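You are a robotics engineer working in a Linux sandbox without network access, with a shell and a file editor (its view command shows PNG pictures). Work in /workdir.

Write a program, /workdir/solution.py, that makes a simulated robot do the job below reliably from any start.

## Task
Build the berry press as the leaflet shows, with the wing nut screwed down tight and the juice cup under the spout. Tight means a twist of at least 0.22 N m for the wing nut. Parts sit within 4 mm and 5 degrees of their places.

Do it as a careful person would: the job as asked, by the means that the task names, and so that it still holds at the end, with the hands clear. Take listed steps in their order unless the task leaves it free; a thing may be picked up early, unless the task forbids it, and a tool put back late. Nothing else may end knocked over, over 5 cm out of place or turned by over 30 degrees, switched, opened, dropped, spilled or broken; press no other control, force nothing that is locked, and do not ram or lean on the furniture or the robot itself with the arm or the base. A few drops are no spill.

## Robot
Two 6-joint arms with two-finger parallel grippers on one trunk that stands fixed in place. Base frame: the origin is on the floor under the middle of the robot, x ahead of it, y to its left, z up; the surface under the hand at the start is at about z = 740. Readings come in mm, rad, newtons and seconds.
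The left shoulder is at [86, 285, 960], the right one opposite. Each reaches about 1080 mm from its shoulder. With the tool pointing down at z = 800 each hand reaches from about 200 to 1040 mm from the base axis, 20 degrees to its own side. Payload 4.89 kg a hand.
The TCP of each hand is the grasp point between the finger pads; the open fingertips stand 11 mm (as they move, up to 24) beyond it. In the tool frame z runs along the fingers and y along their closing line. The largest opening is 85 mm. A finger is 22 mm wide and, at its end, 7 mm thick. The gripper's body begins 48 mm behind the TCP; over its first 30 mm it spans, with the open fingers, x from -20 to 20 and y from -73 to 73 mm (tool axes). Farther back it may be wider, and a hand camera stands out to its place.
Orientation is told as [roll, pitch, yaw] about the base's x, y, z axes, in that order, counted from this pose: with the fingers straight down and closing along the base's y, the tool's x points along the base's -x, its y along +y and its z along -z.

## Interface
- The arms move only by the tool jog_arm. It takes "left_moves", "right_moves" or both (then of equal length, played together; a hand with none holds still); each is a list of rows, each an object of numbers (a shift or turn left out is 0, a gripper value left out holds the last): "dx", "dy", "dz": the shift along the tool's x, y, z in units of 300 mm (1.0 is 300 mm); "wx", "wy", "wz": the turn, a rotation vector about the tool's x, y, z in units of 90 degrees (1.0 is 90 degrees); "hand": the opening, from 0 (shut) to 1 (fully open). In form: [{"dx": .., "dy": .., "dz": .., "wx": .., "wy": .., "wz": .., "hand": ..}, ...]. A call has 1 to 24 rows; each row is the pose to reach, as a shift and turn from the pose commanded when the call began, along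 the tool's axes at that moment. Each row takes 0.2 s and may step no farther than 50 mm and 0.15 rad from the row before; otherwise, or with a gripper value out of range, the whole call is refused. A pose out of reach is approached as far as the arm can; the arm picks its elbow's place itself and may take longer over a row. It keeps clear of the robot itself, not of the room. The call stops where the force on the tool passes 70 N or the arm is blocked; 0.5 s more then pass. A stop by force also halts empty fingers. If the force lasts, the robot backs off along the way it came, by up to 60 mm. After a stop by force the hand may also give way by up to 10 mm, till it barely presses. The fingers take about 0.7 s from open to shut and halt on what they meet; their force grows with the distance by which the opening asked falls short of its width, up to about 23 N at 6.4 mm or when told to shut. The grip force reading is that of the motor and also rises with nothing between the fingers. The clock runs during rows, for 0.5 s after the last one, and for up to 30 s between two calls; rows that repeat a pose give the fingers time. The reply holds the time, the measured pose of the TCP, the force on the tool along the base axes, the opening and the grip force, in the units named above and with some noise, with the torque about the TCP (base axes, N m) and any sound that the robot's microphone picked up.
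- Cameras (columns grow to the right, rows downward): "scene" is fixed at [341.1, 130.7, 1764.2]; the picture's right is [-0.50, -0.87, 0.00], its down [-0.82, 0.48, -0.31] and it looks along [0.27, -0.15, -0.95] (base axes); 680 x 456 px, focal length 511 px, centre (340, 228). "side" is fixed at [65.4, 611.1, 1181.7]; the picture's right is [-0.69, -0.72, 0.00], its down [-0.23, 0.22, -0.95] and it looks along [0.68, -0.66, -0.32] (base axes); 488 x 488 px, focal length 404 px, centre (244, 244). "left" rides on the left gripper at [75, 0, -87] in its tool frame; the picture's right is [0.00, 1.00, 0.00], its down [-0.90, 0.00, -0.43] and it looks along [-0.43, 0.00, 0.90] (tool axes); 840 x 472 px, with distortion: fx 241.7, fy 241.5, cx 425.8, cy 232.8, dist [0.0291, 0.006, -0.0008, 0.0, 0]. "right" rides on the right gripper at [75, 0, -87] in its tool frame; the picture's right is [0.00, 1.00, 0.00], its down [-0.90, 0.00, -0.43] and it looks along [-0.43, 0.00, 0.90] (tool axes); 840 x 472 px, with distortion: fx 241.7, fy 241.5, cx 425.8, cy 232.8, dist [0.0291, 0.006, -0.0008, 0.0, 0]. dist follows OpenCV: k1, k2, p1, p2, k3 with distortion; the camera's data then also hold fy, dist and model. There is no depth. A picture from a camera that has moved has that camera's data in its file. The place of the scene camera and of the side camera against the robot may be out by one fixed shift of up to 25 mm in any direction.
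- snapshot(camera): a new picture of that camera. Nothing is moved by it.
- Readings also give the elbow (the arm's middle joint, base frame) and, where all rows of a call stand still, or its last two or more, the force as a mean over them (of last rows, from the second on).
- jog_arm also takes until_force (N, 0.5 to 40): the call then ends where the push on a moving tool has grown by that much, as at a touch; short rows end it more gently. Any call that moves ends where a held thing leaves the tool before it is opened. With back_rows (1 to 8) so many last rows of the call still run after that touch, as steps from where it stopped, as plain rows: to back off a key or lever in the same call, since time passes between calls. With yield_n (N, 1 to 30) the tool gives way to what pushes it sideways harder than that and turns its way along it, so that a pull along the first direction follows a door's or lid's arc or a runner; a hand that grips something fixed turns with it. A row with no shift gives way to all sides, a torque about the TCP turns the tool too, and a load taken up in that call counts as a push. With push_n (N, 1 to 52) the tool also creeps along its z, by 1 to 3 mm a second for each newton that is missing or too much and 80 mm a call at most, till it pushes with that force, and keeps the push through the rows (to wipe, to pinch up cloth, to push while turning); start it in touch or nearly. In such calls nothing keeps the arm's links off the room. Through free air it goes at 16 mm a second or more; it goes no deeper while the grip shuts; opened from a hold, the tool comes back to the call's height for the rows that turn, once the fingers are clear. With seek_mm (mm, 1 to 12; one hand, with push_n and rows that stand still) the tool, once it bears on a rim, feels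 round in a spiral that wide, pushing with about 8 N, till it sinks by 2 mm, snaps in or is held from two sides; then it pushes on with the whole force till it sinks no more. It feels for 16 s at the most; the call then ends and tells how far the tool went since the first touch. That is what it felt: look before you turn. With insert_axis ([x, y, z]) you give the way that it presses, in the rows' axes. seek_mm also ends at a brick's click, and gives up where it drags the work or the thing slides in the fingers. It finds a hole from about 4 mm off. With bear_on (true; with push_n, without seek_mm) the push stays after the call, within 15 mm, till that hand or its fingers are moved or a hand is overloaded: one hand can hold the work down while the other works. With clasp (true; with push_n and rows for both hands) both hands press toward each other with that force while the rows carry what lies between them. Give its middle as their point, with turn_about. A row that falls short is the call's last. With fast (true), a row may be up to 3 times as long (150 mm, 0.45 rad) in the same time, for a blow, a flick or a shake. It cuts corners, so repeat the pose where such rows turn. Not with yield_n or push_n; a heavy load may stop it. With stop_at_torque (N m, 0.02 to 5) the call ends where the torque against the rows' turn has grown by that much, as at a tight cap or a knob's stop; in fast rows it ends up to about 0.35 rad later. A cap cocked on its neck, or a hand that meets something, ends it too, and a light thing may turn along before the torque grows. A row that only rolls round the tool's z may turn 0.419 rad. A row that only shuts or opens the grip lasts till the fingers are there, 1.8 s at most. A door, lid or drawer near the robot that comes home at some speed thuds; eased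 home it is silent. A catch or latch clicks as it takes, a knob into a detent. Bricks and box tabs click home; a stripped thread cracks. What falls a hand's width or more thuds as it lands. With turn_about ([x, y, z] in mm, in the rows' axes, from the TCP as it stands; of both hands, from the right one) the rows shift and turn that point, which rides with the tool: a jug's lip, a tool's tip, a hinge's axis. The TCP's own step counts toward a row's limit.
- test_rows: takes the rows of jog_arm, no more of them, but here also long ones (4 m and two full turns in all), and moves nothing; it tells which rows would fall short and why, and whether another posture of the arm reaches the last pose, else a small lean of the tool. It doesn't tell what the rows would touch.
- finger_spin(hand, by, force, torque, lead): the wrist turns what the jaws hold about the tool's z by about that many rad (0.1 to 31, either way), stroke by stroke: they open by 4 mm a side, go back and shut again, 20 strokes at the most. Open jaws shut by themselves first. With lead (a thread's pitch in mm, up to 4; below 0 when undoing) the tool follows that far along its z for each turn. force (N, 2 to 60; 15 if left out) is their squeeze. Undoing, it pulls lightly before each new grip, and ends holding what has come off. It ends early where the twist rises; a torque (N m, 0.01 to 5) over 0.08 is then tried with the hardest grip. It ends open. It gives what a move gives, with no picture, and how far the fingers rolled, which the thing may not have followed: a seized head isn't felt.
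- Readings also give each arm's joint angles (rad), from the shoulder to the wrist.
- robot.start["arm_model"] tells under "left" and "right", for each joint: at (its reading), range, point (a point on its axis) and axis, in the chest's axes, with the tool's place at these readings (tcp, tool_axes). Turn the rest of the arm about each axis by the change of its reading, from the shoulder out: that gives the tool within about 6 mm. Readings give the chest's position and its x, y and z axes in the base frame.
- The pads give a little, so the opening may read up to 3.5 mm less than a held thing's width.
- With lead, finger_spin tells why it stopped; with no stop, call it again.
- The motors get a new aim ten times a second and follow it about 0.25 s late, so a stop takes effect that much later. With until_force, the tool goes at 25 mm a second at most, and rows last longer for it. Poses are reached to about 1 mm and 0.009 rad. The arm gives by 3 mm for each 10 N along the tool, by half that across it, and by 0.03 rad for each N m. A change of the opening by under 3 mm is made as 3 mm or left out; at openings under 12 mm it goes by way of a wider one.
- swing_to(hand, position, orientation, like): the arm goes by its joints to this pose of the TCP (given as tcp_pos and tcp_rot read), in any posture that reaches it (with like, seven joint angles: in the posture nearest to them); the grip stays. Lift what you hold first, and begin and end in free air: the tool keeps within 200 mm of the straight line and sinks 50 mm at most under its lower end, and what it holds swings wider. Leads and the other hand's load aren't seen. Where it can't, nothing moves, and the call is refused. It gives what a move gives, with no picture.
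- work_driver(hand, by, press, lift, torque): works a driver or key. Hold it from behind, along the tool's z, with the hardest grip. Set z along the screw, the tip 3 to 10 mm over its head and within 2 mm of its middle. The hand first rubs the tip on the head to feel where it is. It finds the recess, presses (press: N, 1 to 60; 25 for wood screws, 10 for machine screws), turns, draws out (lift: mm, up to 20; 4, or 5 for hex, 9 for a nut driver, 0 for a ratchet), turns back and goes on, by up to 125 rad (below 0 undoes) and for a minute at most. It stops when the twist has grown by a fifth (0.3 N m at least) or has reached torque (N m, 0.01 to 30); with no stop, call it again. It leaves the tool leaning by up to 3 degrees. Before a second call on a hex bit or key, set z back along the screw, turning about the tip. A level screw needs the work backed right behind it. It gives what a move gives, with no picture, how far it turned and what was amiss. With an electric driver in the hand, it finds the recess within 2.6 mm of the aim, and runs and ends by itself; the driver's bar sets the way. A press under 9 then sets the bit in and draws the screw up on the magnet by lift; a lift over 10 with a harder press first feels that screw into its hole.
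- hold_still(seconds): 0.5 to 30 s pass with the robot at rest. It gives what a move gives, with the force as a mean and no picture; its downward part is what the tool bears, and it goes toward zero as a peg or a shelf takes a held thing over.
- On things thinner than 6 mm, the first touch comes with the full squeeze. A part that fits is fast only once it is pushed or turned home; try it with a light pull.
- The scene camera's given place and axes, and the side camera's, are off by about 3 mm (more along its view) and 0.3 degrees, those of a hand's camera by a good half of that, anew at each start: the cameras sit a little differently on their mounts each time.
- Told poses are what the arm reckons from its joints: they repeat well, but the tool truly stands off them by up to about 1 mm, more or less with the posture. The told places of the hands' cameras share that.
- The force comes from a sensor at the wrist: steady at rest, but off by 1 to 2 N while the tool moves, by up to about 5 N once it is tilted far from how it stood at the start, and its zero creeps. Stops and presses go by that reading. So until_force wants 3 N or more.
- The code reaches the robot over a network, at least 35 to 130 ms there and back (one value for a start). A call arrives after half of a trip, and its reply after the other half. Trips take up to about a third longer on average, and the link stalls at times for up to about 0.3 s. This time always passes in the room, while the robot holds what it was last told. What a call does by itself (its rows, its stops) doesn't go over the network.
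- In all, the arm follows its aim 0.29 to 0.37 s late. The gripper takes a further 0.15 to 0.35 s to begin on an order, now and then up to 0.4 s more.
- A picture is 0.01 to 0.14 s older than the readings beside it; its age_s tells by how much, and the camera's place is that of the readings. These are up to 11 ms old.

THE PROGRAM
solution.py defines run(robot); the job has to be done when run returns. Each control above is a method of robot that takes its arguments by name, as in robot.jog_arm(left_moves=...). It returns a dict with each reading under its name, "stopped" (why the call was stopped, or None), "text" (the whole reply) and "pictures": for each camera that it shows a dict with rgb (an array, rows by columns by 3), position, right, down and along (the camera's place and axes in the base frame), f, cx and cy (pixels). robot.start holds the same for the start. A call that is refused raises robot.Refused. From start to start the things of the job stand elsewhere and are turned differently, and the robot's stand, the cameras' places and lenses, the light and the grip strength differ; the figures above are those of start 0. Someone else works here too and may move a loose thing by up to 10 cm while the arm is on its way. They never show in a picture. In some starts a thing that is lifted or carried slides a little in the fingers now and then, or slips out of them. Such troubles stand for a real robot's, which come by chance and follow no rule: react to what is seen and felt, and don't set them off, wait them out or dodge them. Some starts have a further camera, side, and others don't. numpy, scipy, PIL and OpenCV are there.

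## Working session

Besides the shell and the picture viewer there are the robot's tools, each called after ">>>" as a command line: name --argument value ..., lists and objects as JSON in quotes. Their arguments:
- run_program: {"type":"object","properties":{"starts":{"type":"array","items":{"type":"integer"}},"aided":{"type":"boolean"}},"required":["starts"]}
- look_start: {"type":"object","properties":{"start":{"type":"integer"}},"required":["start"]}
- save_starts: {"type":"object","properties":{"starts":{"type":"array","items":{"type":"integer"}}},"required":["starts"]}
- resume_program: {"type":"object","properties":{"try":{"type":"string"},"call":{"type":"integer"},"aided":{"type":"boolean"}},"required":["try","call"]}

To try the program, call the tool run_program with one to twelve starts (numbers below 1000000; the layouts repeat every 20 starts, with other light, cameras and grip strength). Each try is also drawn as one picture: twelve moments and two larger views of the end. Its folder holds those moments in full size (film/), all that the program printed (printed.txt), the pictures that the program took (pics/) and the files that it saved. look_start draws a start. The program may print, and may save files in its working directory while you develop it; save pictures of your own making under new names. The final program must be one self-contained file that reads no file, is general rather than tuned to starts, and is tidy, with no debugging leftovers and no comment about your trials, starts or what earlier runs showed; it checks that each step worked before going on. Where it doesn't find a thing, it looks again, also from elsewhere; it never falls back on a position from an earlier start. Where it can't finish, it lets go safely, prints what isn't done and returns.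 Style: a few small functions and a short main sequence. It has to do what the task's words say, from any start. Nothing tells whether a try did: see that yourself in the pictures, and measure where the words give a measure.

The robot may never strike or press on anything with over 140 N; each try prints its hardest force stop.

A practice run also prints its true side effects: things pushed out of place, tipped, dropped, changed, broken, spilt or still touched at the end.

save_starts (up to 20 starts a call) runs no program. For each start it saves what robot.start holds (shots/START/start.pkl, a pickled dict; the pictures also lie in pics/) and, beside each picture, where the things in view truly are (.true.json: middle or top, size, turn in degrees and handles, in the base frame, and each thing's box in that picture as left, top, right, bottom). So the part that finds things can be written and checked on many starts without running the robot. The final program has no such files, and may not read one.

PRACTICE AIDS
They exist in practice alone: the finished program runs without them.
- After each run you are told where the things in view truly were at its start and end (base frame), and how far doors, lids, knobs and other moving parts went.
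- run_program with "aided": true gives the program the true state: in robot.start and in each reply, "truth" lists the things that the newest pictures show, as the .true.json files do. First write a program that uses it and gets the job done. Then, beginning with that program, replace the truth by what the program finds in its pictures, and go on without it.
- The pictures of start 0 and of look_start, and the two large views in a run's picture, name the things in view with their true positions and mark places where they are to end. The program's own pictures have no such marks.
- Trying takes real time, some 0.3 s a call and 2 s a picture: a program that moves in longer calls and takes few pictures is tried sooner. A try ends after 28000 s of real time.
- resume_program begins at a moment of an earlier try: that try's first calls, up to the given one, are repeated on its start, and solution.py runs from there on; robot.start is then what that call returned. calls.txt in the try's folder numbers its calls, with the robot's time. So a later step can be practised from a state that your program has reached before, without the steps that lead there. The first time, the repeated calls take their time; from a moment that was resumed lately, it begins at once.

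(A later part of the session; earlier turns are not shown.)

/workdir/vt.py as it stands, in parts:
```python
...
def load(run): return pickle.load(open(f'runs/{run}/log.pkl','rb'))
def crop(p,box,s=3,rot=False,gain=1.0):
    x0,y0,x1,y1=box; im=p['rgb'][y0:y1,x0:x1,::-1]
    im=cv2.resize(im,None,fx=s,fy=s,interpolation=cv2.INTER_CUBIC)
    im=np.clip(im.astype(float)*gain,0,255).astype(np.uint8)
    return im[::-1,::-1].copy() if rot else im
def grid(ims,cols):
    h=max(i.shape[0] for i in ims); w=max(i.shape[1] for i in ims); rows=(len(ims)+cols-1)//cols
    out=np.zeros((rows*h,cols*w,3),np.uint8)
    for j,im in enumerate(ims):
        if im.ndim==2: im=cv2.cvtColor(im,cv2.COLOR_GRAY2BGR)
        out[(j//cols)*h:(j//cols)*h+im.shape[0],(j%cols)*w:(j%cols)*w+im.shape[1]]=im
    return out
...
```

View /workdir/v/a.png

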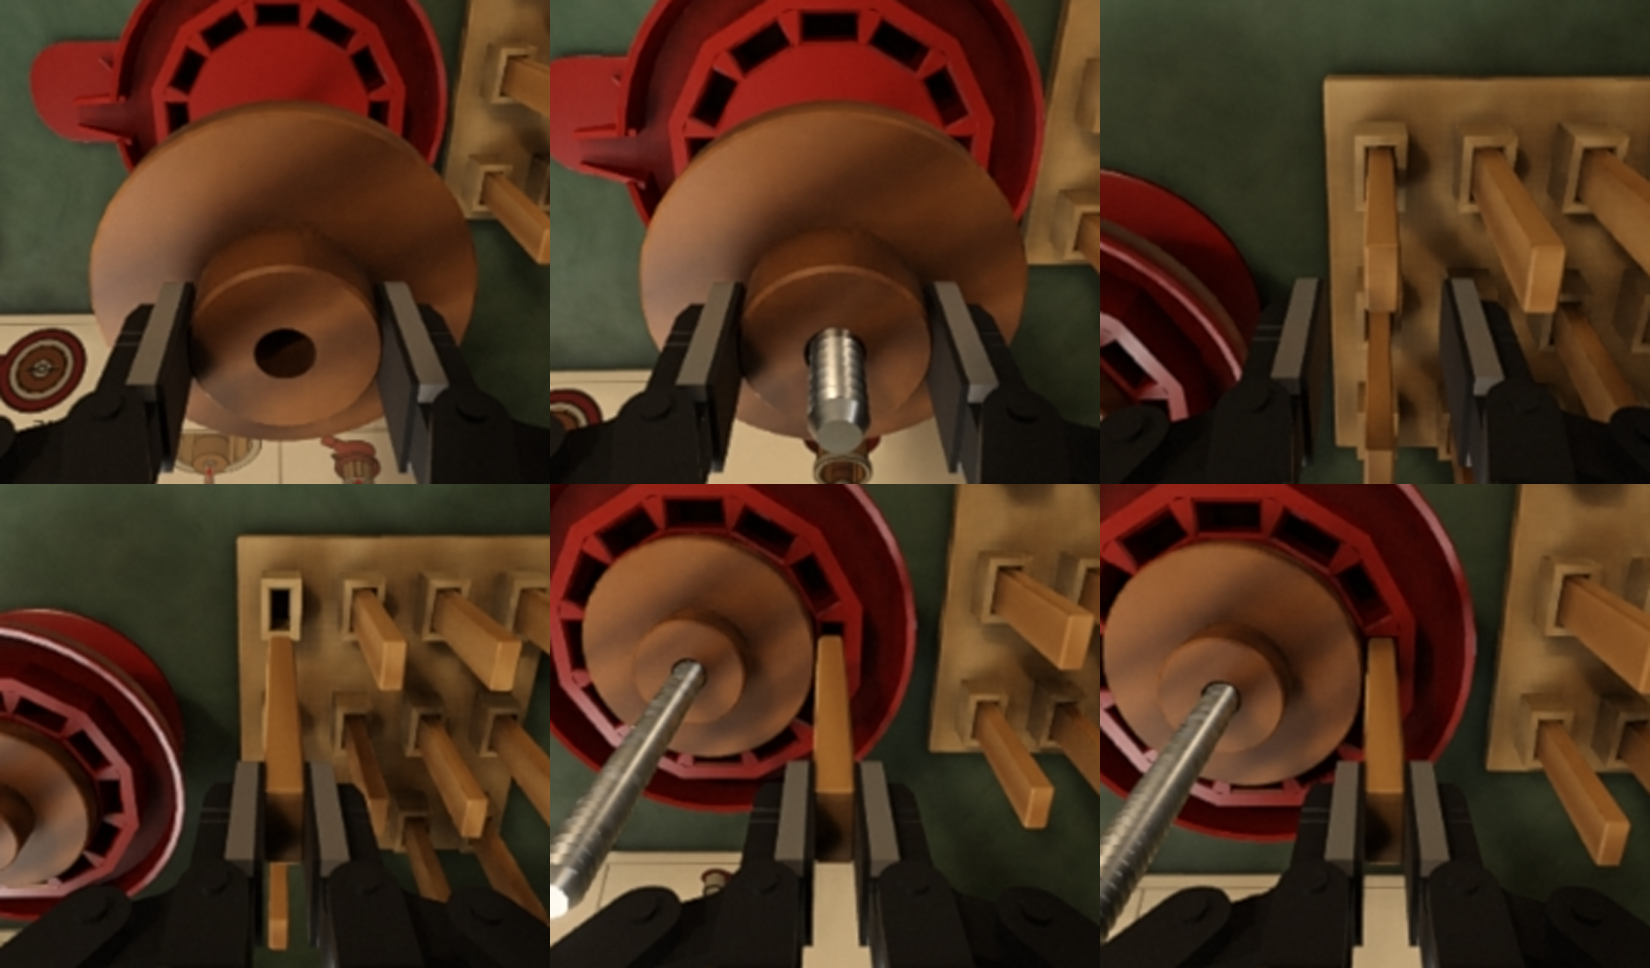

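View /workdir/v/b.png

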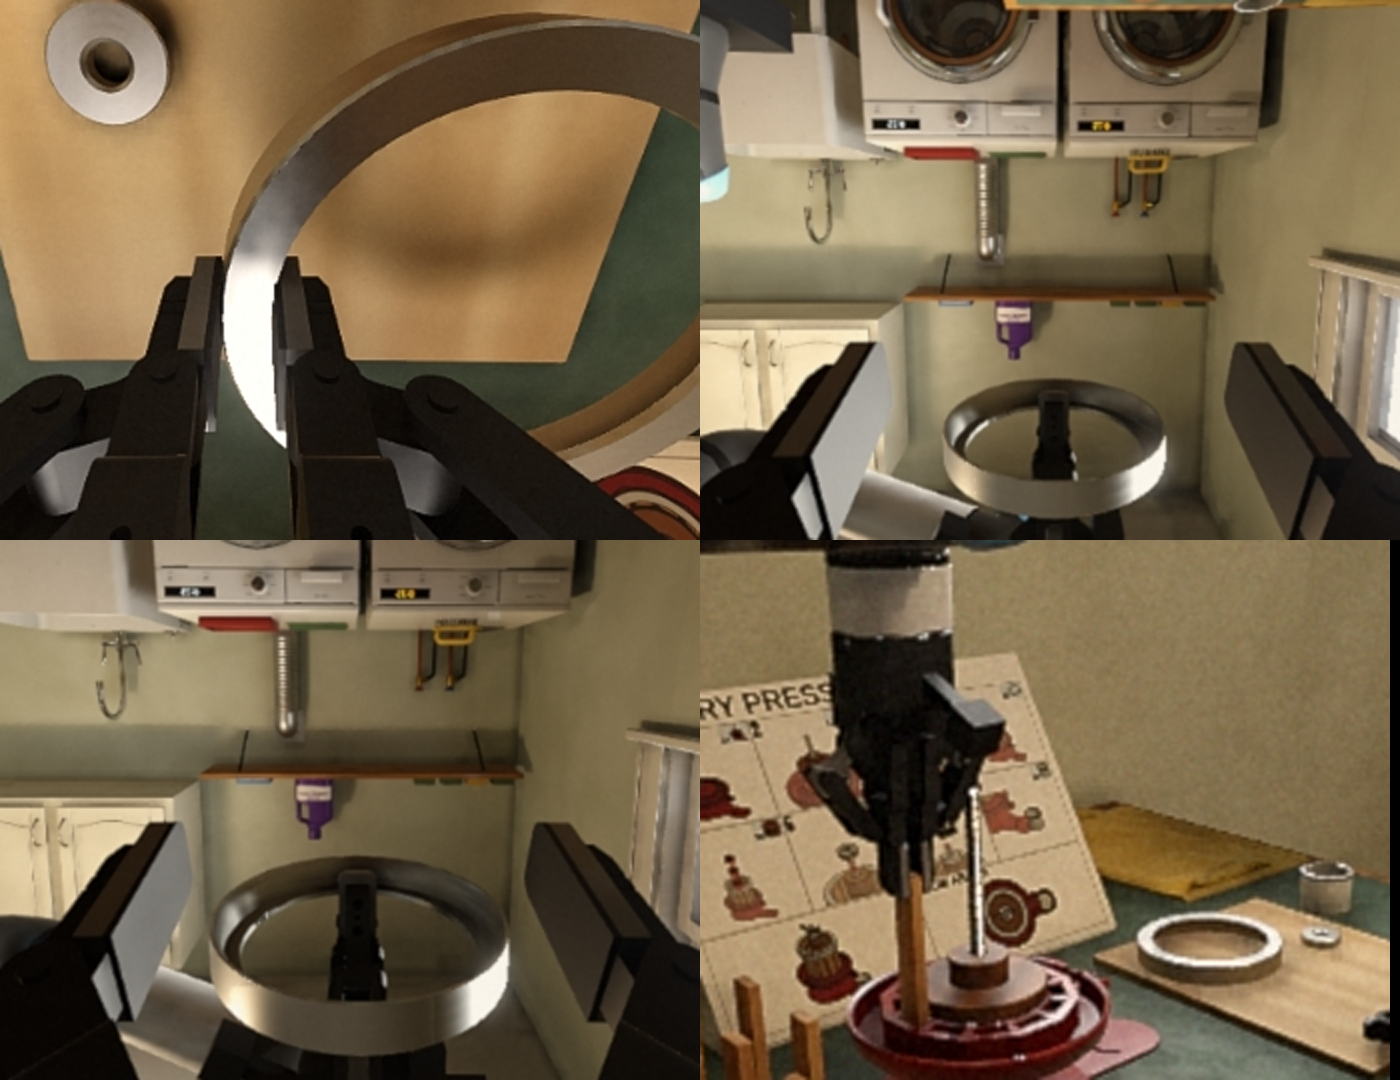

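```bash
cd /workdir; cat > lib2.py <<'EOF'
import numpy as np, cv2, pickle, time
from scipy.spatial.transform import Rotation as Rot
DOWN=np.diag([-1.,1.,-1.]); UP=np.array([0,0,1.])
def turn(v): return Rot.from_rotvec(v).as_matrix()
def ori(yaw,lean=(0,0)): return turn([lean[0],lean[1],0])@turn([0,0,yaw])@DOWN
def split(R):
    z=-R[:,2]; ax=np.cross(UP,z); s=np.linalg.norm(ax); lean=ax*(np.arctan2(s,z[2])/s if s>1e-9 else 0)
    M=turn(-lean)@R@DOWN; return np.r_[np.arctan2(M[1,0],M[0,0]),lean[:2]]
LOG={}; TRACE=[]
class Hand:
    def __init__(s,robot,name):
        s.robot=robot; s.name=name; s.side=1 if name=='left' else -1; s.base=np.array([60,420*s.side,960.]); s.take(robot.start)
    def take(s,r):
        n=s.name; s.r=r
        s.pos=np.array(r[n+'_tcp_pos'],float); s.R=Rot.from_euler('xyz',r[n+'_tcp_rot']).as_matrix()@DOWN; s.ang=split(s.R)
        s.force=np.array(r[n+'_wrist_force']); s.torque=np.array(r[n+'_ft_torque']); s.width=r[n+'_grip_width']; s.ff=r[n+'_finger_force']
        TRACE.append({k:v for k,v in r.items() if k!='pictures'}); return r
    def stretch(s,p,R):
        w=p-242*R[:,2]-s.base; a=np.arctan2(w[1],w[0])+s.side*np.arcsin(134/np.hypot(*w[:2]))
        e=np.array([np.cos(a),np.sin(a),0]); n=np.cross(UP,e); a5=np.cross(R[:,2],n); q=w-100*a5/np.linalg.norm(a5)
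        return np.hypot(q@e,q[2])
    def reach(s,p,R):
        d=p-s.base; ax=np.cross(d,UP); ax/=np.linalg.norm(ax)
        for a in np.arange(0,0.9,0.005):
            Q=turn(ax*a)@R
            if s.stretch(p,Q)<811: break
        return Q
    def jog(s,rows,**k): return s.take(s.robot.jog_arm(**{s.name+'_moves':rows},**k))
    def row(s,p,R,hand=None):
        d=s.R.T@(p-s.pos)/300; w=Rot.from_matrix(s.R.T@R).as_rotvec()/(np.pi/2)
        r=dict(zip(('dx','dy','dz','wx','wy','wz'),map(float,np.r_[d,w])))
        if hand is not None: r['hand']=hand/85
        return r
    def move(s,*pts,yaw=None,lean=(0,0),hand=None,step=45,rest=1,**k):
        P=np.array([s.pos,*pts],float); ang=np.r_[s.ang[0] if yaw is None else yaw,lean]; a0=s.ang
        L=np.r_[0,np.cumsum(np.linalg.norm(np.diff(P,axis=0),axis=1)+1e-6)]
        n=int(max(1,np.ceil(L[-1]/step),np.ceil(np.linalg.norm(ang-a0)/0.12)))
        while True:
            poses=[]
            for i in range(1,n+1):
                p=np.array([np.interp(L[-1]*i/n,L,P[:,j]) for j in range(3)]); a=a0+(ang-a0)*i/n
                poses.append((p,s.reach(p,ori(a[0],a[1:]))))
            Rs=[s.R]+[q[1] for q in poses]
            if max(Rot.from_matrix(A.T@B).magnitude() for A,B in zip(Rs,Rs[1:]))<0.14 or n>60: break
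            n+=2
        for i in range(0,n,22):
            rows=[s.row(p,R,hand) for p,R in poses[i:i+22]]
            r=s.jog(rows+rows[-1:]*rest,**k)
            if r['stopped']: s.say('STOPPED'); return r
        if 'until_force' not in k: assert np.linalg.norm(P[-1]-s.pos)<5,(P[-1],s.pos,r['text'])
        return r
    def grip(s,w,n=1): return s.jog([{'hand':w/85}]*n)
    def snap(s,name,cam=None):
        cam=cam or s.name; r=s.robot.snapshot(camera=cam)
        p=dict(r['pictures'][cam]); p['tcp']=(s.pos,s.R); p['width']=s.width; p['truth']=r.get('truth'); LOG[name]=p; s.r['truth']=r.get('truth'); return p
    def say(s,t=''): print(t,s.r['time'],s.pos,s.ang.round(3),'F',s.force,'T',s.torque,'w',s.width,s.ff,'|',' / '.join(l[:110] for l in s.r['text'].split('\n') if not l.startswith(('left','right','chest','time'))))
def run(robot):
    t0=time.time()
    try: main(robot)
    finally: pickle.dump(LOG,open('log.pkl','wb')); pickle.dump(TRACE,open('trace.pkl','wb')); print('real',round(time.time()-t0), time.strftime('%X'))
def unit(a): return np.array([np.cos(a),np.sin(a)])
def things(h,name): return [t for t in h.r['truth'] if t['name']==name]
def press(h):
    b=things(h,'press base')[0]; a=np.radians(b['yaw']); return np.array(b['centre'][:2])-37.5*unit(a),a
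def nearest(h,name,p): return min(things(h,name),key=lambda t:np.linalg.norm(np.array(t['centre'])-p))
def half(a): return (a+np.pi/2)%np.pi-np.pi/2
EOF
cat > body.py <<'EOF'
def main(robot):
    L=Hand(robot,'left'); R=Hand(robot,'right')
    c,a=press(L)
    R.move([c[0]-60,c[1]-420,1020],yaw=0); R.snap('survey1')
    R.move([c[0]+60,c[1]-420,960],yaw=0); R.snap('survey2')
    R.move([c[0]-100,c[1]-550,1020],yaw=0)
    L.move([c[0]-20,c[1]+220,1020],yaw=0,hand=28); L.snap('rack')
    S=sorted(things(L,'stave'),key=lambda t:(t['centre'][1]//20,t['centre'][0]))
    for i,t in enumerate(S):
        t=nearest(L,'stave',np.array(t['centre'])); p=np.array(t['centre'][:2]); yaw=half(np.radians(t['yaw']+90))
        L.move(np.r_[L.pos[:2],1010],np.r_[p,1010],np.r_[p,900],yaw=yaw,hand=28)
        if i%4==0: L.snap(f'pre{i}')
        t2=nearest(L,'stave',np.array(t['centre']))
        if t2['centre']!=t['centre']: print('MOVED',t,t2)
        L.move(np.r_[t2['centre'][:2],870],step=5,until_force=5); L.grip(0)
        c,a=press(L); b=a+np.radians(30)*[0,1,-1,2,-2,3,-3,4,-4,5,-5,6][i]; q=c+55.5*unit(b)
        via=c+70*unit(a+np.pi/2*np.sign(np.sin(b-a)+1e-3)) if np.cos(b-a)>0.1 else q
        L.move(np.r_[L.pos[:2],990],yaw=yaw); t=nearest(L,'stave',L.pos+63*L.R[:,2]); print(i,'lift',(L.R.T@(t['centre']-L.pos)).round(1),t['tilt'],L.width)
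        L.move(np.r_[L.pos[:2],1045],np.r_[via,1045],np.r_[q,1045],yaw=half(b+np.pi/2)); L.snap(f'hover{i}')
        t=nearest(L,'stave',L.pos+63*L.R[:,2]); print(i,'hover',(L.R.T@(t['centre']-L.pos)).round(1),t['tilt'],L.width)
        if L.width<5: L.say('LOST'); L.snap(f'lost{i}','scene'); print([(t['centre'],t['tilt']) for t in things(L,'stave')]); L.grip(28); continue
        L.move(np.r_[q,960]); L.move(np.r_[q,915 if i==0 else 934],step=4,until_force=8); 
        if i==0: L.move(L.pos+[0,0,6])
        L.grip(18); t=nearest(L,'stave',np.r_[q,857]); print(i,'end',(t['centre']-np.r_[q,857]).round(1),t['tilt'])
    L.move(np.r_[L.pos[:2],1010],np.r_[c,1010],yaw=0,hand=85); L.snap('done')
EOF
cat lib2.py body.py > solution.py
```

```text
(no output)
```

>>> run_program --starts '[1,2,3,4]' --aided true

```text
start 1: the program ran to its end; ended at 211 s after 120 calls; force stops 0; side effects: none; picture: runs/007_start1/film.png
truly, at the start (base frame, mm): press base middle [845.0, 226.0, 858.0], turned -100.0 degrees; stave middle [737.0, 558.0, 807.0], turned -90.0 degrees; stave middle [737.0, 513.0, 807.0], turned -90.0 degrees; stave middle [737.0, 468.0, 807.0], turned -90.0 degrees; stave middle [737.0, 423.0, 807.0], turned -90.0 degrees; stave middle [812.0, 558.0, 807.0], turned -90.0 degrees; stave middle [812.0, 513.0, 807.0], turned -90.0 degrees; stave middle [812.0, 468.0, 807.0], turned -90.0 degrees; stave middle [812.0, 423.0, 807.0], turned -90.0 degrees; stave middle [887.0, 558.0, 807.0], turned -90.0 degrees; stave middle [887.0, 513.0, 807.0], turned -90.0 degrees; stave middle [887.0, 468.0, 807.0], turned -90.0 degrees; stave middle [887.0, 423.0, 807.0], turned -90.0 degrees; hoop middle [884.0, -30.0, 761.0], turned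 -90.0 degrees; pressing board middle [747.0, -12.0, 769.0], turned -90.0 degrees; spacer block middle [920.0, -242.0, 754.0], turned 144.0 degrees
truly, at the end (base frame, mm): press base middle [845.0, 226.0, 858.0], turned -100.0 degrees; stave middle [888.0, 306.0, 857.0], turned -130.0 degrees; stave middle [797.0, 272.0, 857.0], turned -10.0 degrees; stave middle [895.0, 227.0, 857.0], turned -40.0 degrees; stave middle [842.0, 208.0, 857.0], turned -100.0 degrees; stave middle [822.0, 370.0, 795.0], turned 163.0 degrees; stave middle [904.0, 282.0, 857.0], turned -160.0 degrees; stave middle [800.0, 243.0, 857.0], turned -160.0 degrees; stave middle [871.0, 210.0, 857.0], turned -69.0 degrees; stave middle [861.0, 318.0, 857.0], turned -100.0 degrees; stave middle [809.0, 299.0, 857.0], turned -39.0 degrees; stave middle [907.0, 253.0, 857.0], turned -10.0 degrees; stave middle [816.0, 220.0, 857.0], turned -130.0 degrees; hoop middle [884.0, -30.0, 761.0], turned -90.0 degrees; pressing board middle [747.0, -12.0, 769.0], turned -90.0 degrees; spacer block middle [920.0, -242.0, 754.0], turned 144.0 degrees
on the tool changed by as much as was asked; the commanded pose now l
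0 end [ 0.1 -0.3  0. ] 0
1 lift [ 0.7 -0.1 63.1] 1 10.1
1 hover [ 0.6  0.5 63. ] 1 10.1
1 end [ 0.5 -0.8  0. ] 0
2 lift [-0.7 -0.  63.8] 1 10.1
2 hover [-1.   0.4 63.7] 1 10.1
STOPPED 58.1 [816.2 220.2 939.5] [-0.702  0.001  0.004] F [-0.4 -0.2  1.2] T [0.06 0.01 0.01] w 10.1 32.6 | stopped in row 8 (left hand): the force on the tool changed by as much as was asked; the commanded pose now li
2 end [ 0.2 -0.4  0. ] 0
3 lift [ 0.3 -0.  64. ] 0 10.1
3 hover [ 0.6 -0.1 62.6] 1 10.1
3 end [ 1.  -0.3  0. ] 0
4 lift [ 0.4 -1.3 62.3] 1 10.1
4 hover [-0.2 -0.3 62.2] 1 10.1
4 end [ 0.6 -0.9  0. ] 0
5 lift [ 0.3 -0.5 63.9] 0 10.1
5 hover [ 1.4  0.2 63.6] 2 10.1
STOPPED 110.3 [906.6 253.7 939.6] [ 1.398 -0.    -0.002] F [0.5 0.1 0. ] T [0.   0.07 0.  ] w 10.1 32.9 | stopped in row 8 (left hand): the force on the tool changed by as much as was asked; the commanded pose now li
5 end [ 0.8 -0.3  0. ] 0
6 lift [ 0.6 -0.6 63.3] 0 10.1
6 hover [ 1.2  0.2 62.6] 1 10.1
6 end [ 0.1 -0.6  0. ] 0
7 lift [ 0.  -0.1 62.9] 1 10.1
7 hover [-0.1  0.1 63.3] 1 10.1
7 end [0.3 0.1 0. ] 0
8 lift [ 0.8 -0.9 63.1] 1 10.1
8 hover [ 1.4 -0.4 62.9] 1 10.1
STOPPED 162.0 [809.7 299.2 939.5] [ 0.878  0.007 -0.003] F [0.2 0.  0.5] T [ 0.07 -0.06  0.02] w 10.1 32.5 | stopped in row 8 (left hand): the force on the tool changed by as much as was asked; the commanded pose now li
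8 end [0.  0.4 0. ] 0
9 lift [ 0.8 -0.4 62.3] 0 10.1
9 hover [-0.  -0.8 62. ] 0 10.1
9 end [0.8 0.6 0. ] 0
10 lift [ 0.3 -0.9 63.2] 0 10.1
STOPPED 190.7 [ 831.3  323.5 1044.4] [0.339 0.003 0.004] F [-0.5  0.4 -0.3] T [-0.05 -0.06  0.  ] w 0.0 27.0 | heard: thud / stopped in row 7 (left hand): the held thing left the tool; the commanded pose is now the measured one
10 hover [ 28.6 -16.4 187.4] 0 0.0
LOST 190.7 [ 831.3  323.5 1044.4] [0.339 0.003 0.004] F [-0.5  0.4 -0.3] T [-0.05 -0.06  0.  ] w 0.0 27.0 | heard: thud / stopped in row 7 (left hand): the held thing left the tool; the commanded pose is now the measured one
[([888.0, 306.0, 857.0], 0), ([797.0, 272.0, 857.0], 0), ([895.0, 227.0, 857.0], 0), ([842.0, 208.0, 857.0], 0), ([822.0, 371.0, 795.0], 1), ([904.0, 282.0, 857.0], 0), ([800.0, 243.0, 857.0], 0), ([871.0, 210.0, 857.0], 0), ([887.0, 558.0, 807.0], 0), ([809.0, 299.0, 857.0], 0), ([907.0, 253.0, 857.0], 0), ([816.0, 220.0, 857.0], 0)]
11 lift [ 0.3  0.1 63.2] 0 10.1
11 hover [ 0.5 -1.  62.7] 0 10.1
11 end [-0.1  0.4  0. ] 0
real 398 13:38:56

start 2: the program ran to its end; ended at 208 s after 121 calls; force stops 0; side effects: none; picture: runs/007_start2/film.png
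truly, at the start (base frame, mm): press base middle [775.0, 77.0, 858.0], turned -80.0 degrees; stave middle [701.0, 408.0, 807.0], turned -90.0 degrees; stave middle [701.0, 363.0, 807.0], turned -90.0 degrees; stave middle [701.0, 318.0, 807.0], turned -90.0 degrees; stave middle [702.0, 273.0, 807.0], turned -90.0 degrees; stave middle [776.0, 408.0, 807.0], turned -90.0 degrees; stave middle [776.0, 363.0, 807.0], turned -90.0 degrees; stave middle [776.0, 318.0, 807.0], turned -90.0 degrees; stave middle [777.0, 273.0, 807.0], turned -90.0 degrees; stave middle [851.0, 408.0, 807.0], turned -90.0 degrees; stave middle [851.0, 363.0, 807.0], turned -90.0 degrees; stave middle [851.0, 318.0, 807.0], turned -90.0 degrees; stave middle [852.0, 273.0, 807.0], turned -90.0 degrees; hoop middle [834.0, -180.0, 761.0], turned -90.0 degrees; pressing board middle [697.0, -162.0, 769.0], turned -90.0 degrees; spacer block middle [810.0, -369.0, 754.0], turned 110.0 degrees
truly, at the end (base frame, mm): press base middle [775.0, 77.0, 858.0], turned -80.0 degrees; stave middle [787.0, 166.0, 857.0], turned -110.0 degrees; stave middle [713.0, 104.0, 857.0], turned -170.0 degrees; stave middle [821.0, 95.0, 857.0], turned -19.0 degrees; stave middle [777.0, 58.0, 857.0], turned -80.0 degrees; stave middle [733.0, 157.0, 857.0], turned -50.0 degrees; stave middle [811.0, 149.0, 857.0], turned -140.0 degrees; stave middle [725.0, 78.0, 857.0], turned -140.0 degrees; stave middle [804.0, 71.0, 857.0], turned -50.0 degrees; stave middle [758.0, 169.0, 857.0], turned -80.0 degrees; stave middle [715.0, 133.0, 857.0], turned -19.0 degrees; stave middle [823.0, 123.0, 857.0], turned -170.0 degrees; stave middle [749.0, 61.0, 857.0], turned -110.0 degrees; hoop middle [834.0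, -180.0, 761.0], turned -90.0 degrees; pressing board middle [697.0, -162.0, 769.0], turned -90.0 degrees; spacer block middle [810.0, -369.0, 754.0], turned 110.0 degrees
0 lift [ 1.6 -0.  62.2] 0 9.9
0 hover [ 0.7 -0.2 62.8] 0 9.9
STOPPED 22.3 [778.4  57.7 926.7] [ 0.175  0.007 -0.001] F [ 1.9 -4.7  0. ] T [ 0.29 -0.04  0.02] w 9.9 41.4 | stopped in row 11 (left hand): the force on the tool changed by as much as was asked; the commanded pose now l
0 end [-1.1 -1.3  0. ] 0
1 lift [ 0.1 -0.2 62.8] 0 9.9
1 hover [ 0.4  0.  62.3] 0 9.9
1 end [-0.2 -0.4  0. ] 0
2 lift [ 0.1  0.4 63.3] 0 9.9
2 hover [-0.   0.  62.6] 1 9.9
2 end [-0.5 -0.8  0. ] 0
3 lift [ 0.3 -0.2 62.7] 0 9.9
3 hover [-0.2  0.  62.7] 0 9.9
STOPPED 73.0 [820.7  95.  939.1] [ 1.225 -0.002 -0.007] F [-0.1 -0.5  1. ] T [-0.06  0.    0.04] w 9.9 42.1 | stopped in row 8 (left hand): the force on the tool changed by as much as was asked; the commanded pose now li
3 end [0.4 0.1 0. ] 0
4 lift [ 0.3  0.8 63.4] 1 9.9
4 hover [ 0.2  0.3 63.7] 0 9.9
STOPPED 89.6 [725.6  77.9 940. ] [-0.876 -0.004 -0.   ] F [-0.2 -0.1  1.3] T [0.03 0.05 0.04] w 9.9 41.5 | stopped in row 8 (left hand): the force on the tool changed by as much as was asked; the commanded pose now li
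4 end [-1.  -0.3  0. ] 0
5 lift [-0.5 -0.3 63.2] 0 9.9
5 hover [ 0.1 -0.2 63.6] 0 9.9
5 end [-0.1 -0.6  0. ] 0
6 lift [ 0.1 -0.3 63.4] 1 9.9
6 hover [ 0.2 -0.2 63.1] 0 9.9
STOPPED 123.6 [714.  104.2 939.2] [-1.393 -0.002 -0.002] F [ 0.1 -0.4  0.8] T [-0.02 -0.01  0.02] w 9.9 41.6 | stopped in row 8 (left hand): the force on the tool changed by as much as was asked; the commanded pose now li
6 end [-0.8 -0.3  0. ] 0
7 lift [ 0.3  0.3 62.7] 0 9.9
7 hover [ 0.1 -0.8 62.9] 0 9.9
7 end [-0.  -0.6  0. ] 0
8 lift [ 0.4  0.6 63.1] 0 9.9
8 hover [-0.5 -0.1 62.8] 0 9.9
8 end [-1.3  0.1  0. ] 0
9 lift [ 0.7  0.3 63.2] 0 9.9
9 hover [ 0.4  0.2 63.3] 1 9.9
9 end [-0.5 -0.1  0. ] 0
10 lift [ 0.1 -0.  63.6] 0 9.9
10 hover [ 0.2 -0.2 63.3] 0 9.9
STOPPED 188.5 [732.7 156.3 939.2] [0.7   0.001 0.001] F [-0.3  0.3  0.1] T [-0.06  0.    0.01] w 9.9 41.6 | stopped in row 8 (left hand): the force on the tool changed by as much as was asked; the commanded pose now li
10 end [0.2 0.6 0. ] 0
11 lift [-0.7  0.5 63. ] 1 9.9
11 hover [-0.7  0.2 62.7] 1 9.9
11 end [-0.9  0.4  0. ] 0
real 396 13:38:55

start 3: the program ran to its end; ended at 207 s after 121 calls; force stops 0; side effects: none; picture: runs/007_start3/film.png
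truly, at the start (base frame, mm): press base middle [620.0, 89.0, 858.0], turned -90.0 degrees; stave middle [537.0, 408.0, 807.0], turned -90.0 degrees; stave middle [537.0, 362.0, 807.0], turned -90.0 degrees; stave middle [537.0, 317.0, 807.0], turned -90.0 degrees; stave middle [537.0, 272.0, 807.0], turned -90.0 degrees; stave middle [612.0, 408.0, 807.0], turned -90.0 degrees; stave middle [612.0, 362.0, 807.0], turned -90.0 degrees; stave middle [612.0, 317.0, 807.0], turned -90.0 degrees; stave middle [612.0, 272.0, 807.0], turned -90.0 degrees; stave middle [687.0, 408.0, 807.0], turned -90.0 degrees; stave middle [687.0, 362.0, 807.0], turned -90.0 degrees; stave middle [687.0, 317.0, 807.0], turned -90.0 degrees; stave middle [687.0, 272.0, 807.0], turned -90.0 degrees; hoop middle [697.0, -180.0, 761.0], turned -74.0 degrees; pressing board middle [547.0, -162.0, 769.0], turned -90.0 degrees; spacer block middle [742.0, -326.0, 766.0], turned -70.0 degrees
truly, at the end (base frame, mm): press base middle [620.0, 89.0, 858.0], turned -90.0 degrees; stave middle [648.0, 176.0, 857.0], turned -120.0 degrees; stave middle [563.0, 127.0, 857.0], turned -180.0 degrees; stave middle [668.0, 99.0, 857.0], turned -30.0 degrees; stave middle [619.0, 71.0, 857.0], turned -90.0 degrees; stave middle [592.0, 175.0, 857.0], turned -60.0 degrees; stave middle [668.0, 155.0, 857.0], turned -150.0 degrees; stave middle [571.0, 99.0, 857.0], turned -150.0 degrees; stave middle [648.0, 78.0, 857.0], turned -60.0 degrees; stave middle [619.0, 183.0, 857.0], turned -90.0 degrees; stave middle [571.0, 155.0, 857.0], turned -30.0 degrees; stave middle [676.0, 127.0, 857.0], turned -180.0 degrees; stave middle [591.0, 78.0, 857.0], turned -120.0 degrees; hoop middle [697.0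, -180.0, 761.0], turned -74.0 degrees; pressing board middle [547.0, -162.0, 769.0], turned -90.0 degrees; spacer block middle [742.0, -326.0, 766.0], turned -70.0 degrees
0 lift [-0.3 -0.2 62.5] 0 10.0
0 hover [ 0.2 -0.2 62.4] 1 10.0
STOPPED 21.9 [620.   70.2 928.8] [-0.002 -0.002 -0.002] F [ 0.1  0.2 -0.4] T [-0.02  0.    0.  ] w 10.0 37.6 | stopped in row 11 (left hand): the force on the tool changed by as much as was asked; the commanded pose now l
0 end [-1.  0.  0.] 0
1 lift [ 0.5  0.  62.7] 1 10.0
1 hover [-0.4  0.2 65.3] 0 10.0
1 end [ 0.2 -0.4  0. ] 0
2 lift [ 0.2  0.6 65.4] 0 10.0
2 hover [-0.3  0.3 65.3] 0 10.0
STOPPED 54.8 [592.3  78.1 941.8] [-0.517  0.002 -0.001] F [-0.5 -0.1  0.9] T [-0.08  0.01  0.01] w 10.0 37.5 | stopped in row 8 (left hand): the force on the tool changed by as much as was asked; the commanded pose now li
2 end [-1.2 -0.4  0. ] 0
3 lift [ 0.5  0.1 62.8] 1 10.0
3 hover [-0.2  0.5 63.6] 1 10.0
3 end [-0.1  0.2  0. ] 0
4 lift [ 0.8  0.5 62.6] 0 10.0
4 hover [ 1.   0.6 62.3] 0 10.0
4 end [-0.9  0.3  0. ] 0
5 lift [-0.1  1.3 62.5] 0 10.0
5 hover [ 0.7  0.1 62.7] 0 10.0
5 end [0.5 0.5 0. ] 0
6 lift [-0.2  0.3 62.4] 0 10.0
6 hover [ 1.   0.5 62.8] 0 10.0
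6 end [-1.5  0.5  0. ] 0
7 lift [ 0.1  0.9 63.4] 0 10.0
7 hover [ 1.2  1.  62.5] 1 10.0
7 end [-0.1  0.8  0. ] 0
8 lift [-0.1  0.7 63. ] 0 10.0
8 hover [-0.7  0.2 62.7] 0 10.0
STOPPED 155.5 [571.9 154.2 941.2] [ 1.046 -0.    -0.004] F [-0.1 -0.3  0.7] T [0.   0.01 0.  ] w 10.0 37.3 | stopped in row 8 (left hand): the force on the tool changed by as much as was asked; the commanded pose now li
8 end [-0.9  0.8  0. ] 0
9 lift [-0.4  0.8 62.2] 0 10.0
9 hover [ 0.2  0.9 61.9] 0 10.0
9 end [0.2 1.4 0. ] 0
10 lift [ 0.4  1.2 63.6] 1 10.0
10 hover [-0.4  0.8 62.9] 0 10.0
10 end [-1.2  0.4  0. ] 0
11 lift [ 0.1  0.  62.9] 1 10.0
11 hover [-0.4  0.5 62.1] 0 10.0
STOPPED 203.0 [619.6 182.2 938.7] [ 0.004 -0.     0.002] F [-0.8  0.1 -1. ] T [-0.03  0.04 -0.02] w 10.0 38.0 | stopped in row 8 (left hand): the force on the tool changed by as much as was asked; the commanded pose now li
11 end [-1.  1.  0.] 0
real 397 13:38:58

start 4: the program ran to its end; ended at 204 s after 121 calls; force stops 0; side effects: none; picture: runs/007_start4/film.png
truly, at the start (base frame, mm): press base middle [766.0, 57.0, 858.0], turned -89.0 degrees; stave middle [687.0, 408.0, 807.0], turned -90.0 degrees; stave middle [687.0, 362.0, 807.0], turned -90.0 degrees; stave middle [687.0, 317.0, 807.0], turned -90.0 degrees; stave middle [687.0, 272.0, 807.0], turned -90.0 degrees; stave middle [762.0, 408.0, 807.0], turned -90.0 degrees; stave middle [762.0, 362.0, 807.0], turned -90.0 degrees; stave middle [762.0, 317.0, 807.0], turned -90.0 degrees; stave middle [762.0, 272.0, 807.0], turned -90.0 degrees; stave middle [837.0, 408.0, 807.0], turned -90.0 degrees; stave middle [837.0, 362.0, 807.0], turned -90.0 degrees; stave middle [837.0, 317.0, 807.0], turned -90.0 degrees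; stave middle [837.0, 272.0, 807.0], turned -90.0 degrees; hoop middle [834.0, -180.0, 761.0], turned -90.0 degrees; pressing board middle [639.0, -171.0, 769.0], turned 21.0 degrees; spacer block middle [877.0, -302.0, 766.0], turned -90.0 degrees
truly, at the end (base frame, mm): press base middle [766.0, 57.0, 858.0], turned -89.0 degrees; stave middle [792.0, 143.0, 857.0], turned -119.0 degrees; stave middle [709.0, 93.0, 857.0], turned -179.0 degrees; stave middle [814.0, 67.0, 857.0], turned -29.0 degrees; stave middle [766.0, 38.0, 857.0], turned -89.0 degrees; stave middle [737.0, 142.0, 857.0], turned -59.0 degrees; stave middle [813.0, 123.0, 857.0], turned -149.0 degrees; stave middle [718.0, 65.0, 857.0], turned -149.0 degrees; stave middle [794.0, 46.0, 857.0], turned -59.0 degrees; stave middle [764.0, 150.0, 857.0], turned -89.0 degrees; stave middle [717.0, 121.0, 857.0], turned -29.0 degrees; stave middle [821.0, 95.0, 857.0], turned -179.0 degrees; stave middle [738.0, 45.0, 857.0], turned -119.0 degrees; hoop middle [834.0, -180.0, 761.0], turned -90.0 degrees; pressing board middle [639.0, -171.0, 769.0], turned 21.0 degrees; spacer block middle [877.0, -302.0, 766.0], turned -90.0 degrees
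0 lift [ 0.6  0.5 62.9] 1 9.9
0 hover [ 0.5  0.1 62.9] 1 9.9
STOPPED 21.0 [766.4  38.2 927.7] [0.014 0.007 0.   ] F [-0.1 -2.8  0.4] T [0.17 0.01 0.  ] w 9.9 30.6 | stopped in row 11 (left hand): the force on the tool changed by as much as was asked; the commanded pose now l
0 end [-0.3 -1.   0. ] 0
1 lift [-0.   0.2 62.7] 0 9.9
1 hover [-0.6  0.5 63. ] 1 9.9
1 end [ 0.1 -0.9  0. ] 0
2 lift [-0.3 -0.1 63.7] 0 9.9
2 hover [-0.3 -0.4 63.7] 0 9.9
STOPPED 53.5 [738.2  46.4 939.1] [-0.503 -0.    -0.004] F [-0.1 -0.9  0. ] T [ 0.13  0.   -0.01] w 9.9 30.7 | stopped in row 8 (left hand): the force on the tool changed by as much as was asked; the commanded pose now li
2 end [-0.4 -1.   0. ] 0
3 lift [ 0.3 -0.  64.1] 1 9.9
3 hover [ 0.2  0.2 63.9] 1 9.9
3 end [ 0.1 -0.6  0. ] 0
4 lift [-0.  -0.3 63.7] 0 9.9
4 hover [-0.1 -0.1 63. ] 0 9.9
STOPPED 86.0 [718.3  66.  939.6] [-1.033e+00 -1.000e-03 -3.000e-03] F [ 0.8 -0.6  1.2] T [0.11 0.15 0.01] w 9.9 30.8 | stopped in row 8 (left hand): the force on the tool changed by as much as was asked; the commanded pose now li
4 end [ 0.2 -0.9  0. ] 0
5 lift [-0.1 -0.  62.5] 0 9.9
5 hover [-0.7  0.  63.2] 0 9.9
5 end [ 0.2 -0.5  0. ] 0
6 lift [ 0.2  0.5 63.3] 1 9.9
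6 hover [-0.6  0.4 63.5] 1 9.9
6 end [-0.9 -0.5  0. ] 0
7 lift [ 0.8  0.4 62.3] 1 9.9
7 hover [ 0.2  0.2 63.1] 1 9.9
7 end [ 0.1 -0.1  0. ] 0
8 lift [ 0.8 -0.2 62.8] 0 9.9
8 hover [ 1.5  0.2 63.1] 0 9.9
STOPPED 153.0 [717.1 121.5 939.6] [ 1.063e+00 -1.000e-03 -3.000e-03] F [0.3 0.6 0.4] T [ 0.   -0.05  0.  ] w 9.9 30.5 | stopped in row 8 (left hand): the force on the tool changed by as much as was asked; the commanded pose now li
8 end [ 0.2 -0.4  0. ] 0
9 lift [ 1.  -0.3 62.9] 0 9.9
9 hover [ 0.3 -0.1 62.5] 0 9.9
9 end [-0.3 -0.   0. ] 0
10 lift [-0.4 -0.4 62.2] 1 9.9
10 hover [-0.2 -0.9 62. ] 1 9.9
10 end [ 0.2 -0.1  0. ] 0
11 lift [-0.8 -0.8 63.5] 0 9.9
11 hover [-0.1 -0.7 63.3] 1 9.9
STOPPED 200.9 [764.4 150.3 939.1] [ 0.012 -0.004  0.002] F [0.2 0.5 1.1] T [-0.02  0.03 -0.01] w 9.9 30.8 | stopped in row 8 (left hand): the force on the tool changed by as much as was asked; the commanded pose now li
11 end [-0.4  0.   0. ] 0
real 392 13:38:51
```

```bash
cd /workdir; python3 -c "
from vt import *
tr=pickle.load(open('runs/007_start1/trace.pkl','rb'))
for r in tr:
    if 183<r['time']<192: print(r['time'],r['left_tcp_pos'],r['left_tcp_rot'],r['left_grip_width'],[(t['centre'],t['yaw'],t['tilt']) for t in r['truth'] if t['name']=='stave'][4])
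log=load('007_start1')
ims=[crop(log['hover10'],(250,60,650,360),2),crop(log['lost10'],(60,160,400,440),2.2),crop(log['hover11'],(250,60,650,360),2),crop(log['done'],(250,60,650,360),2)]
cv2.imwrite('v/a.png',grid(ims,2))
"
cat > body.py <<'EOF'
OUT=[]
def note(*a): OUT.append(' '.join(map(str,a))); open('notes.txt','w').write('\n'.join(OUT)+'\n')
def rel(h,t): return (h.R.T@(t['centre']-h.pos)).round(1)
def carry(h,name,idx,pts,**k):
    t0=h.r['time']; p0=h.pos; a=rel(h,things(h,name)[idx]); h.move(*pts,**k); t=things(h,name)[idx]
    if h.width<3:
        h.jog([{}]*8); t2=things(h,name)[idx]
        note('LOST',name,idx,'start',t0,p0,'now',h.r['time'],h.pos,'path',np.round(pts).tolist(),t['centre'],t['tilt'],'->',t2['centre'],t2['yaw'],t2['tilt']); h.snap(f'lost_{name}{idx}'); return False
    b=rel(h,t)
    if np.linalg.norm(a-b)>1.8 or t['tilt']>2: note('SLID',name,idx,t0,a,b,t['tilt'])
    return True
def main(robot):
    import builtins; builtins.print=lambda *a,**k:None
    L=Hand(robot,'left'); R=Hand(robot,'right')
    c,a=press(L)
    R.move([c[0]-60,c[1]-420,1020],yaw=0); R.snap('survey1')
    R.move([c[0]+60,c[1]-420,960],yaw=0); R.snap('survey2'); R.snap('scene','scene')
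    if len([t for t in R.r['truth']])<15: note('few',len(R.r['truth']))
    for name,off,z,w in [('pressing board',0,792,70),('hoop',-61,782,40),('spacer block',0,None,70)]*2:
        if not things(R,name): continue
        t=things(R,name)[0]; p=np.array(t['centre'])
        if t['tilt']>2: continue
        z=z or p[2]+20; q=p[:2]+[0,off]
        R.move(np.r_[q,900],yaw=0,hand=w); t2=things(R,name)[0]
        R.move(np.r_[q,830]); t3=things(R,name)[0]
        R.move(np.r_[q,z],step=5,until_force=5); t4=things(R,name)[0]
        if t4['centre']!=t['centre']: note('MOVED',name,R.r['time'],t['centre'],t2['centre'],t3['centre'],t4['centre'],t4['tilt']); R.move(np.r_[q,900]); continue
        R.grip(0); s=[c[0]-140,c[1]-170]
        if carry(R,name,0,[np.r_[q,1000],np.r_[s,1000]]) and carry(R,name,0,[np.r_[q,1000],np.r_[q,z+15]]):
            R.move(np.r_[q,z-3],step=5,until_force=5)
        R.grip(w); R.move(np.r_[R.pos[:2],max(900,R.pos[2])])
    R.move([c[0]-100,c[1]-550,1020],yaw=0)
    L.move([c[0]-20,c[1]+220,1020],yaw=0,hand=28); L.snap('rack'); L.snap('scene2','scene')
    S=things(L,'stave'); order=sorted(range(len(S)),key=lambda i:(i%4*-1,i))
    for i,j in enumerate(order):
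        t=things(L,'stave')[j]; p=np.array(t['centre'][:2]); yaw=half(np.radians(t['yaw']+90))
        L.move(np.r_[L.pos[:2],1000],np.r_[p,1000],np.r_[p,900],yaw=yaw,hand=28)
        t2=things(L,'stave')[j]
        if np.linalg.norm(np.subtract(t2['centre'],t['centre']))>2: note('MOVED',t,t2); continue
        L.move(np.r_[t2['centre'][:2],868]); L.grip(0)
        c2,a=press(L)
        if np.linalg.norm(c2-c)>2: note('PRESS MOVED',c,c2)
        c=c2; b=a+np.radians(30)*[0,1,-1,2,-2,3,-3,4,-4,5,-5,6][i]; q=c+55.5*unit(b)
        via=c+70*unit(a+np.pi/2*np.sign(np.sin(b-a)+1e-3)) if np.cos(b-a)>0.1 else q
        if not carry(L,'stave',j,[np.r_[L.pos[:2],920]],yaw=yaw): L.grip(28); continue
        if not carry(L,'stave',j,[np.r_[L.pos[:2],1040],np.r_[via,1040],np.r_[q,1040]],yaw=half(b+np.pi/2)): L.grip(28); continue
        if not carry(L,'stave',j,[np.r_[q,955]]): L.grip(28); continue
        L.move(np.r_[q,933],step=5,until_force=12); L.grip(18)
    L.move(np.r_[L.pos[:2],1010],np.r_[c,1010],yaw=0,hand=85); L.snap('done')
EOF
cat lib2.py body.py > solution.py
```

```text
185.3 [811.8, 557.4, 869.7] [0.002, 0.0, 0.0] 28.1 ([812.0, 558.0, 807.0], -90.0, 0)
186.9 [811.8, 557.4, 869.8] [0.002, 0.0, 0.0] 10.1 ([812.0, 557.0, 807.0], -90.0, 0)
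188.5 [812.2, 558.1, 990.2] [-0.003, -0.002, 0.0] 10.1 ([812.0, 557.0, 927.0], -90.0, 0)
190.7 [831.3, 323.5, 1044.4] [0.004, 0.003, 0.339] 0.0 ([822.0, 371.0, 795.0], 163.0, 0)
```

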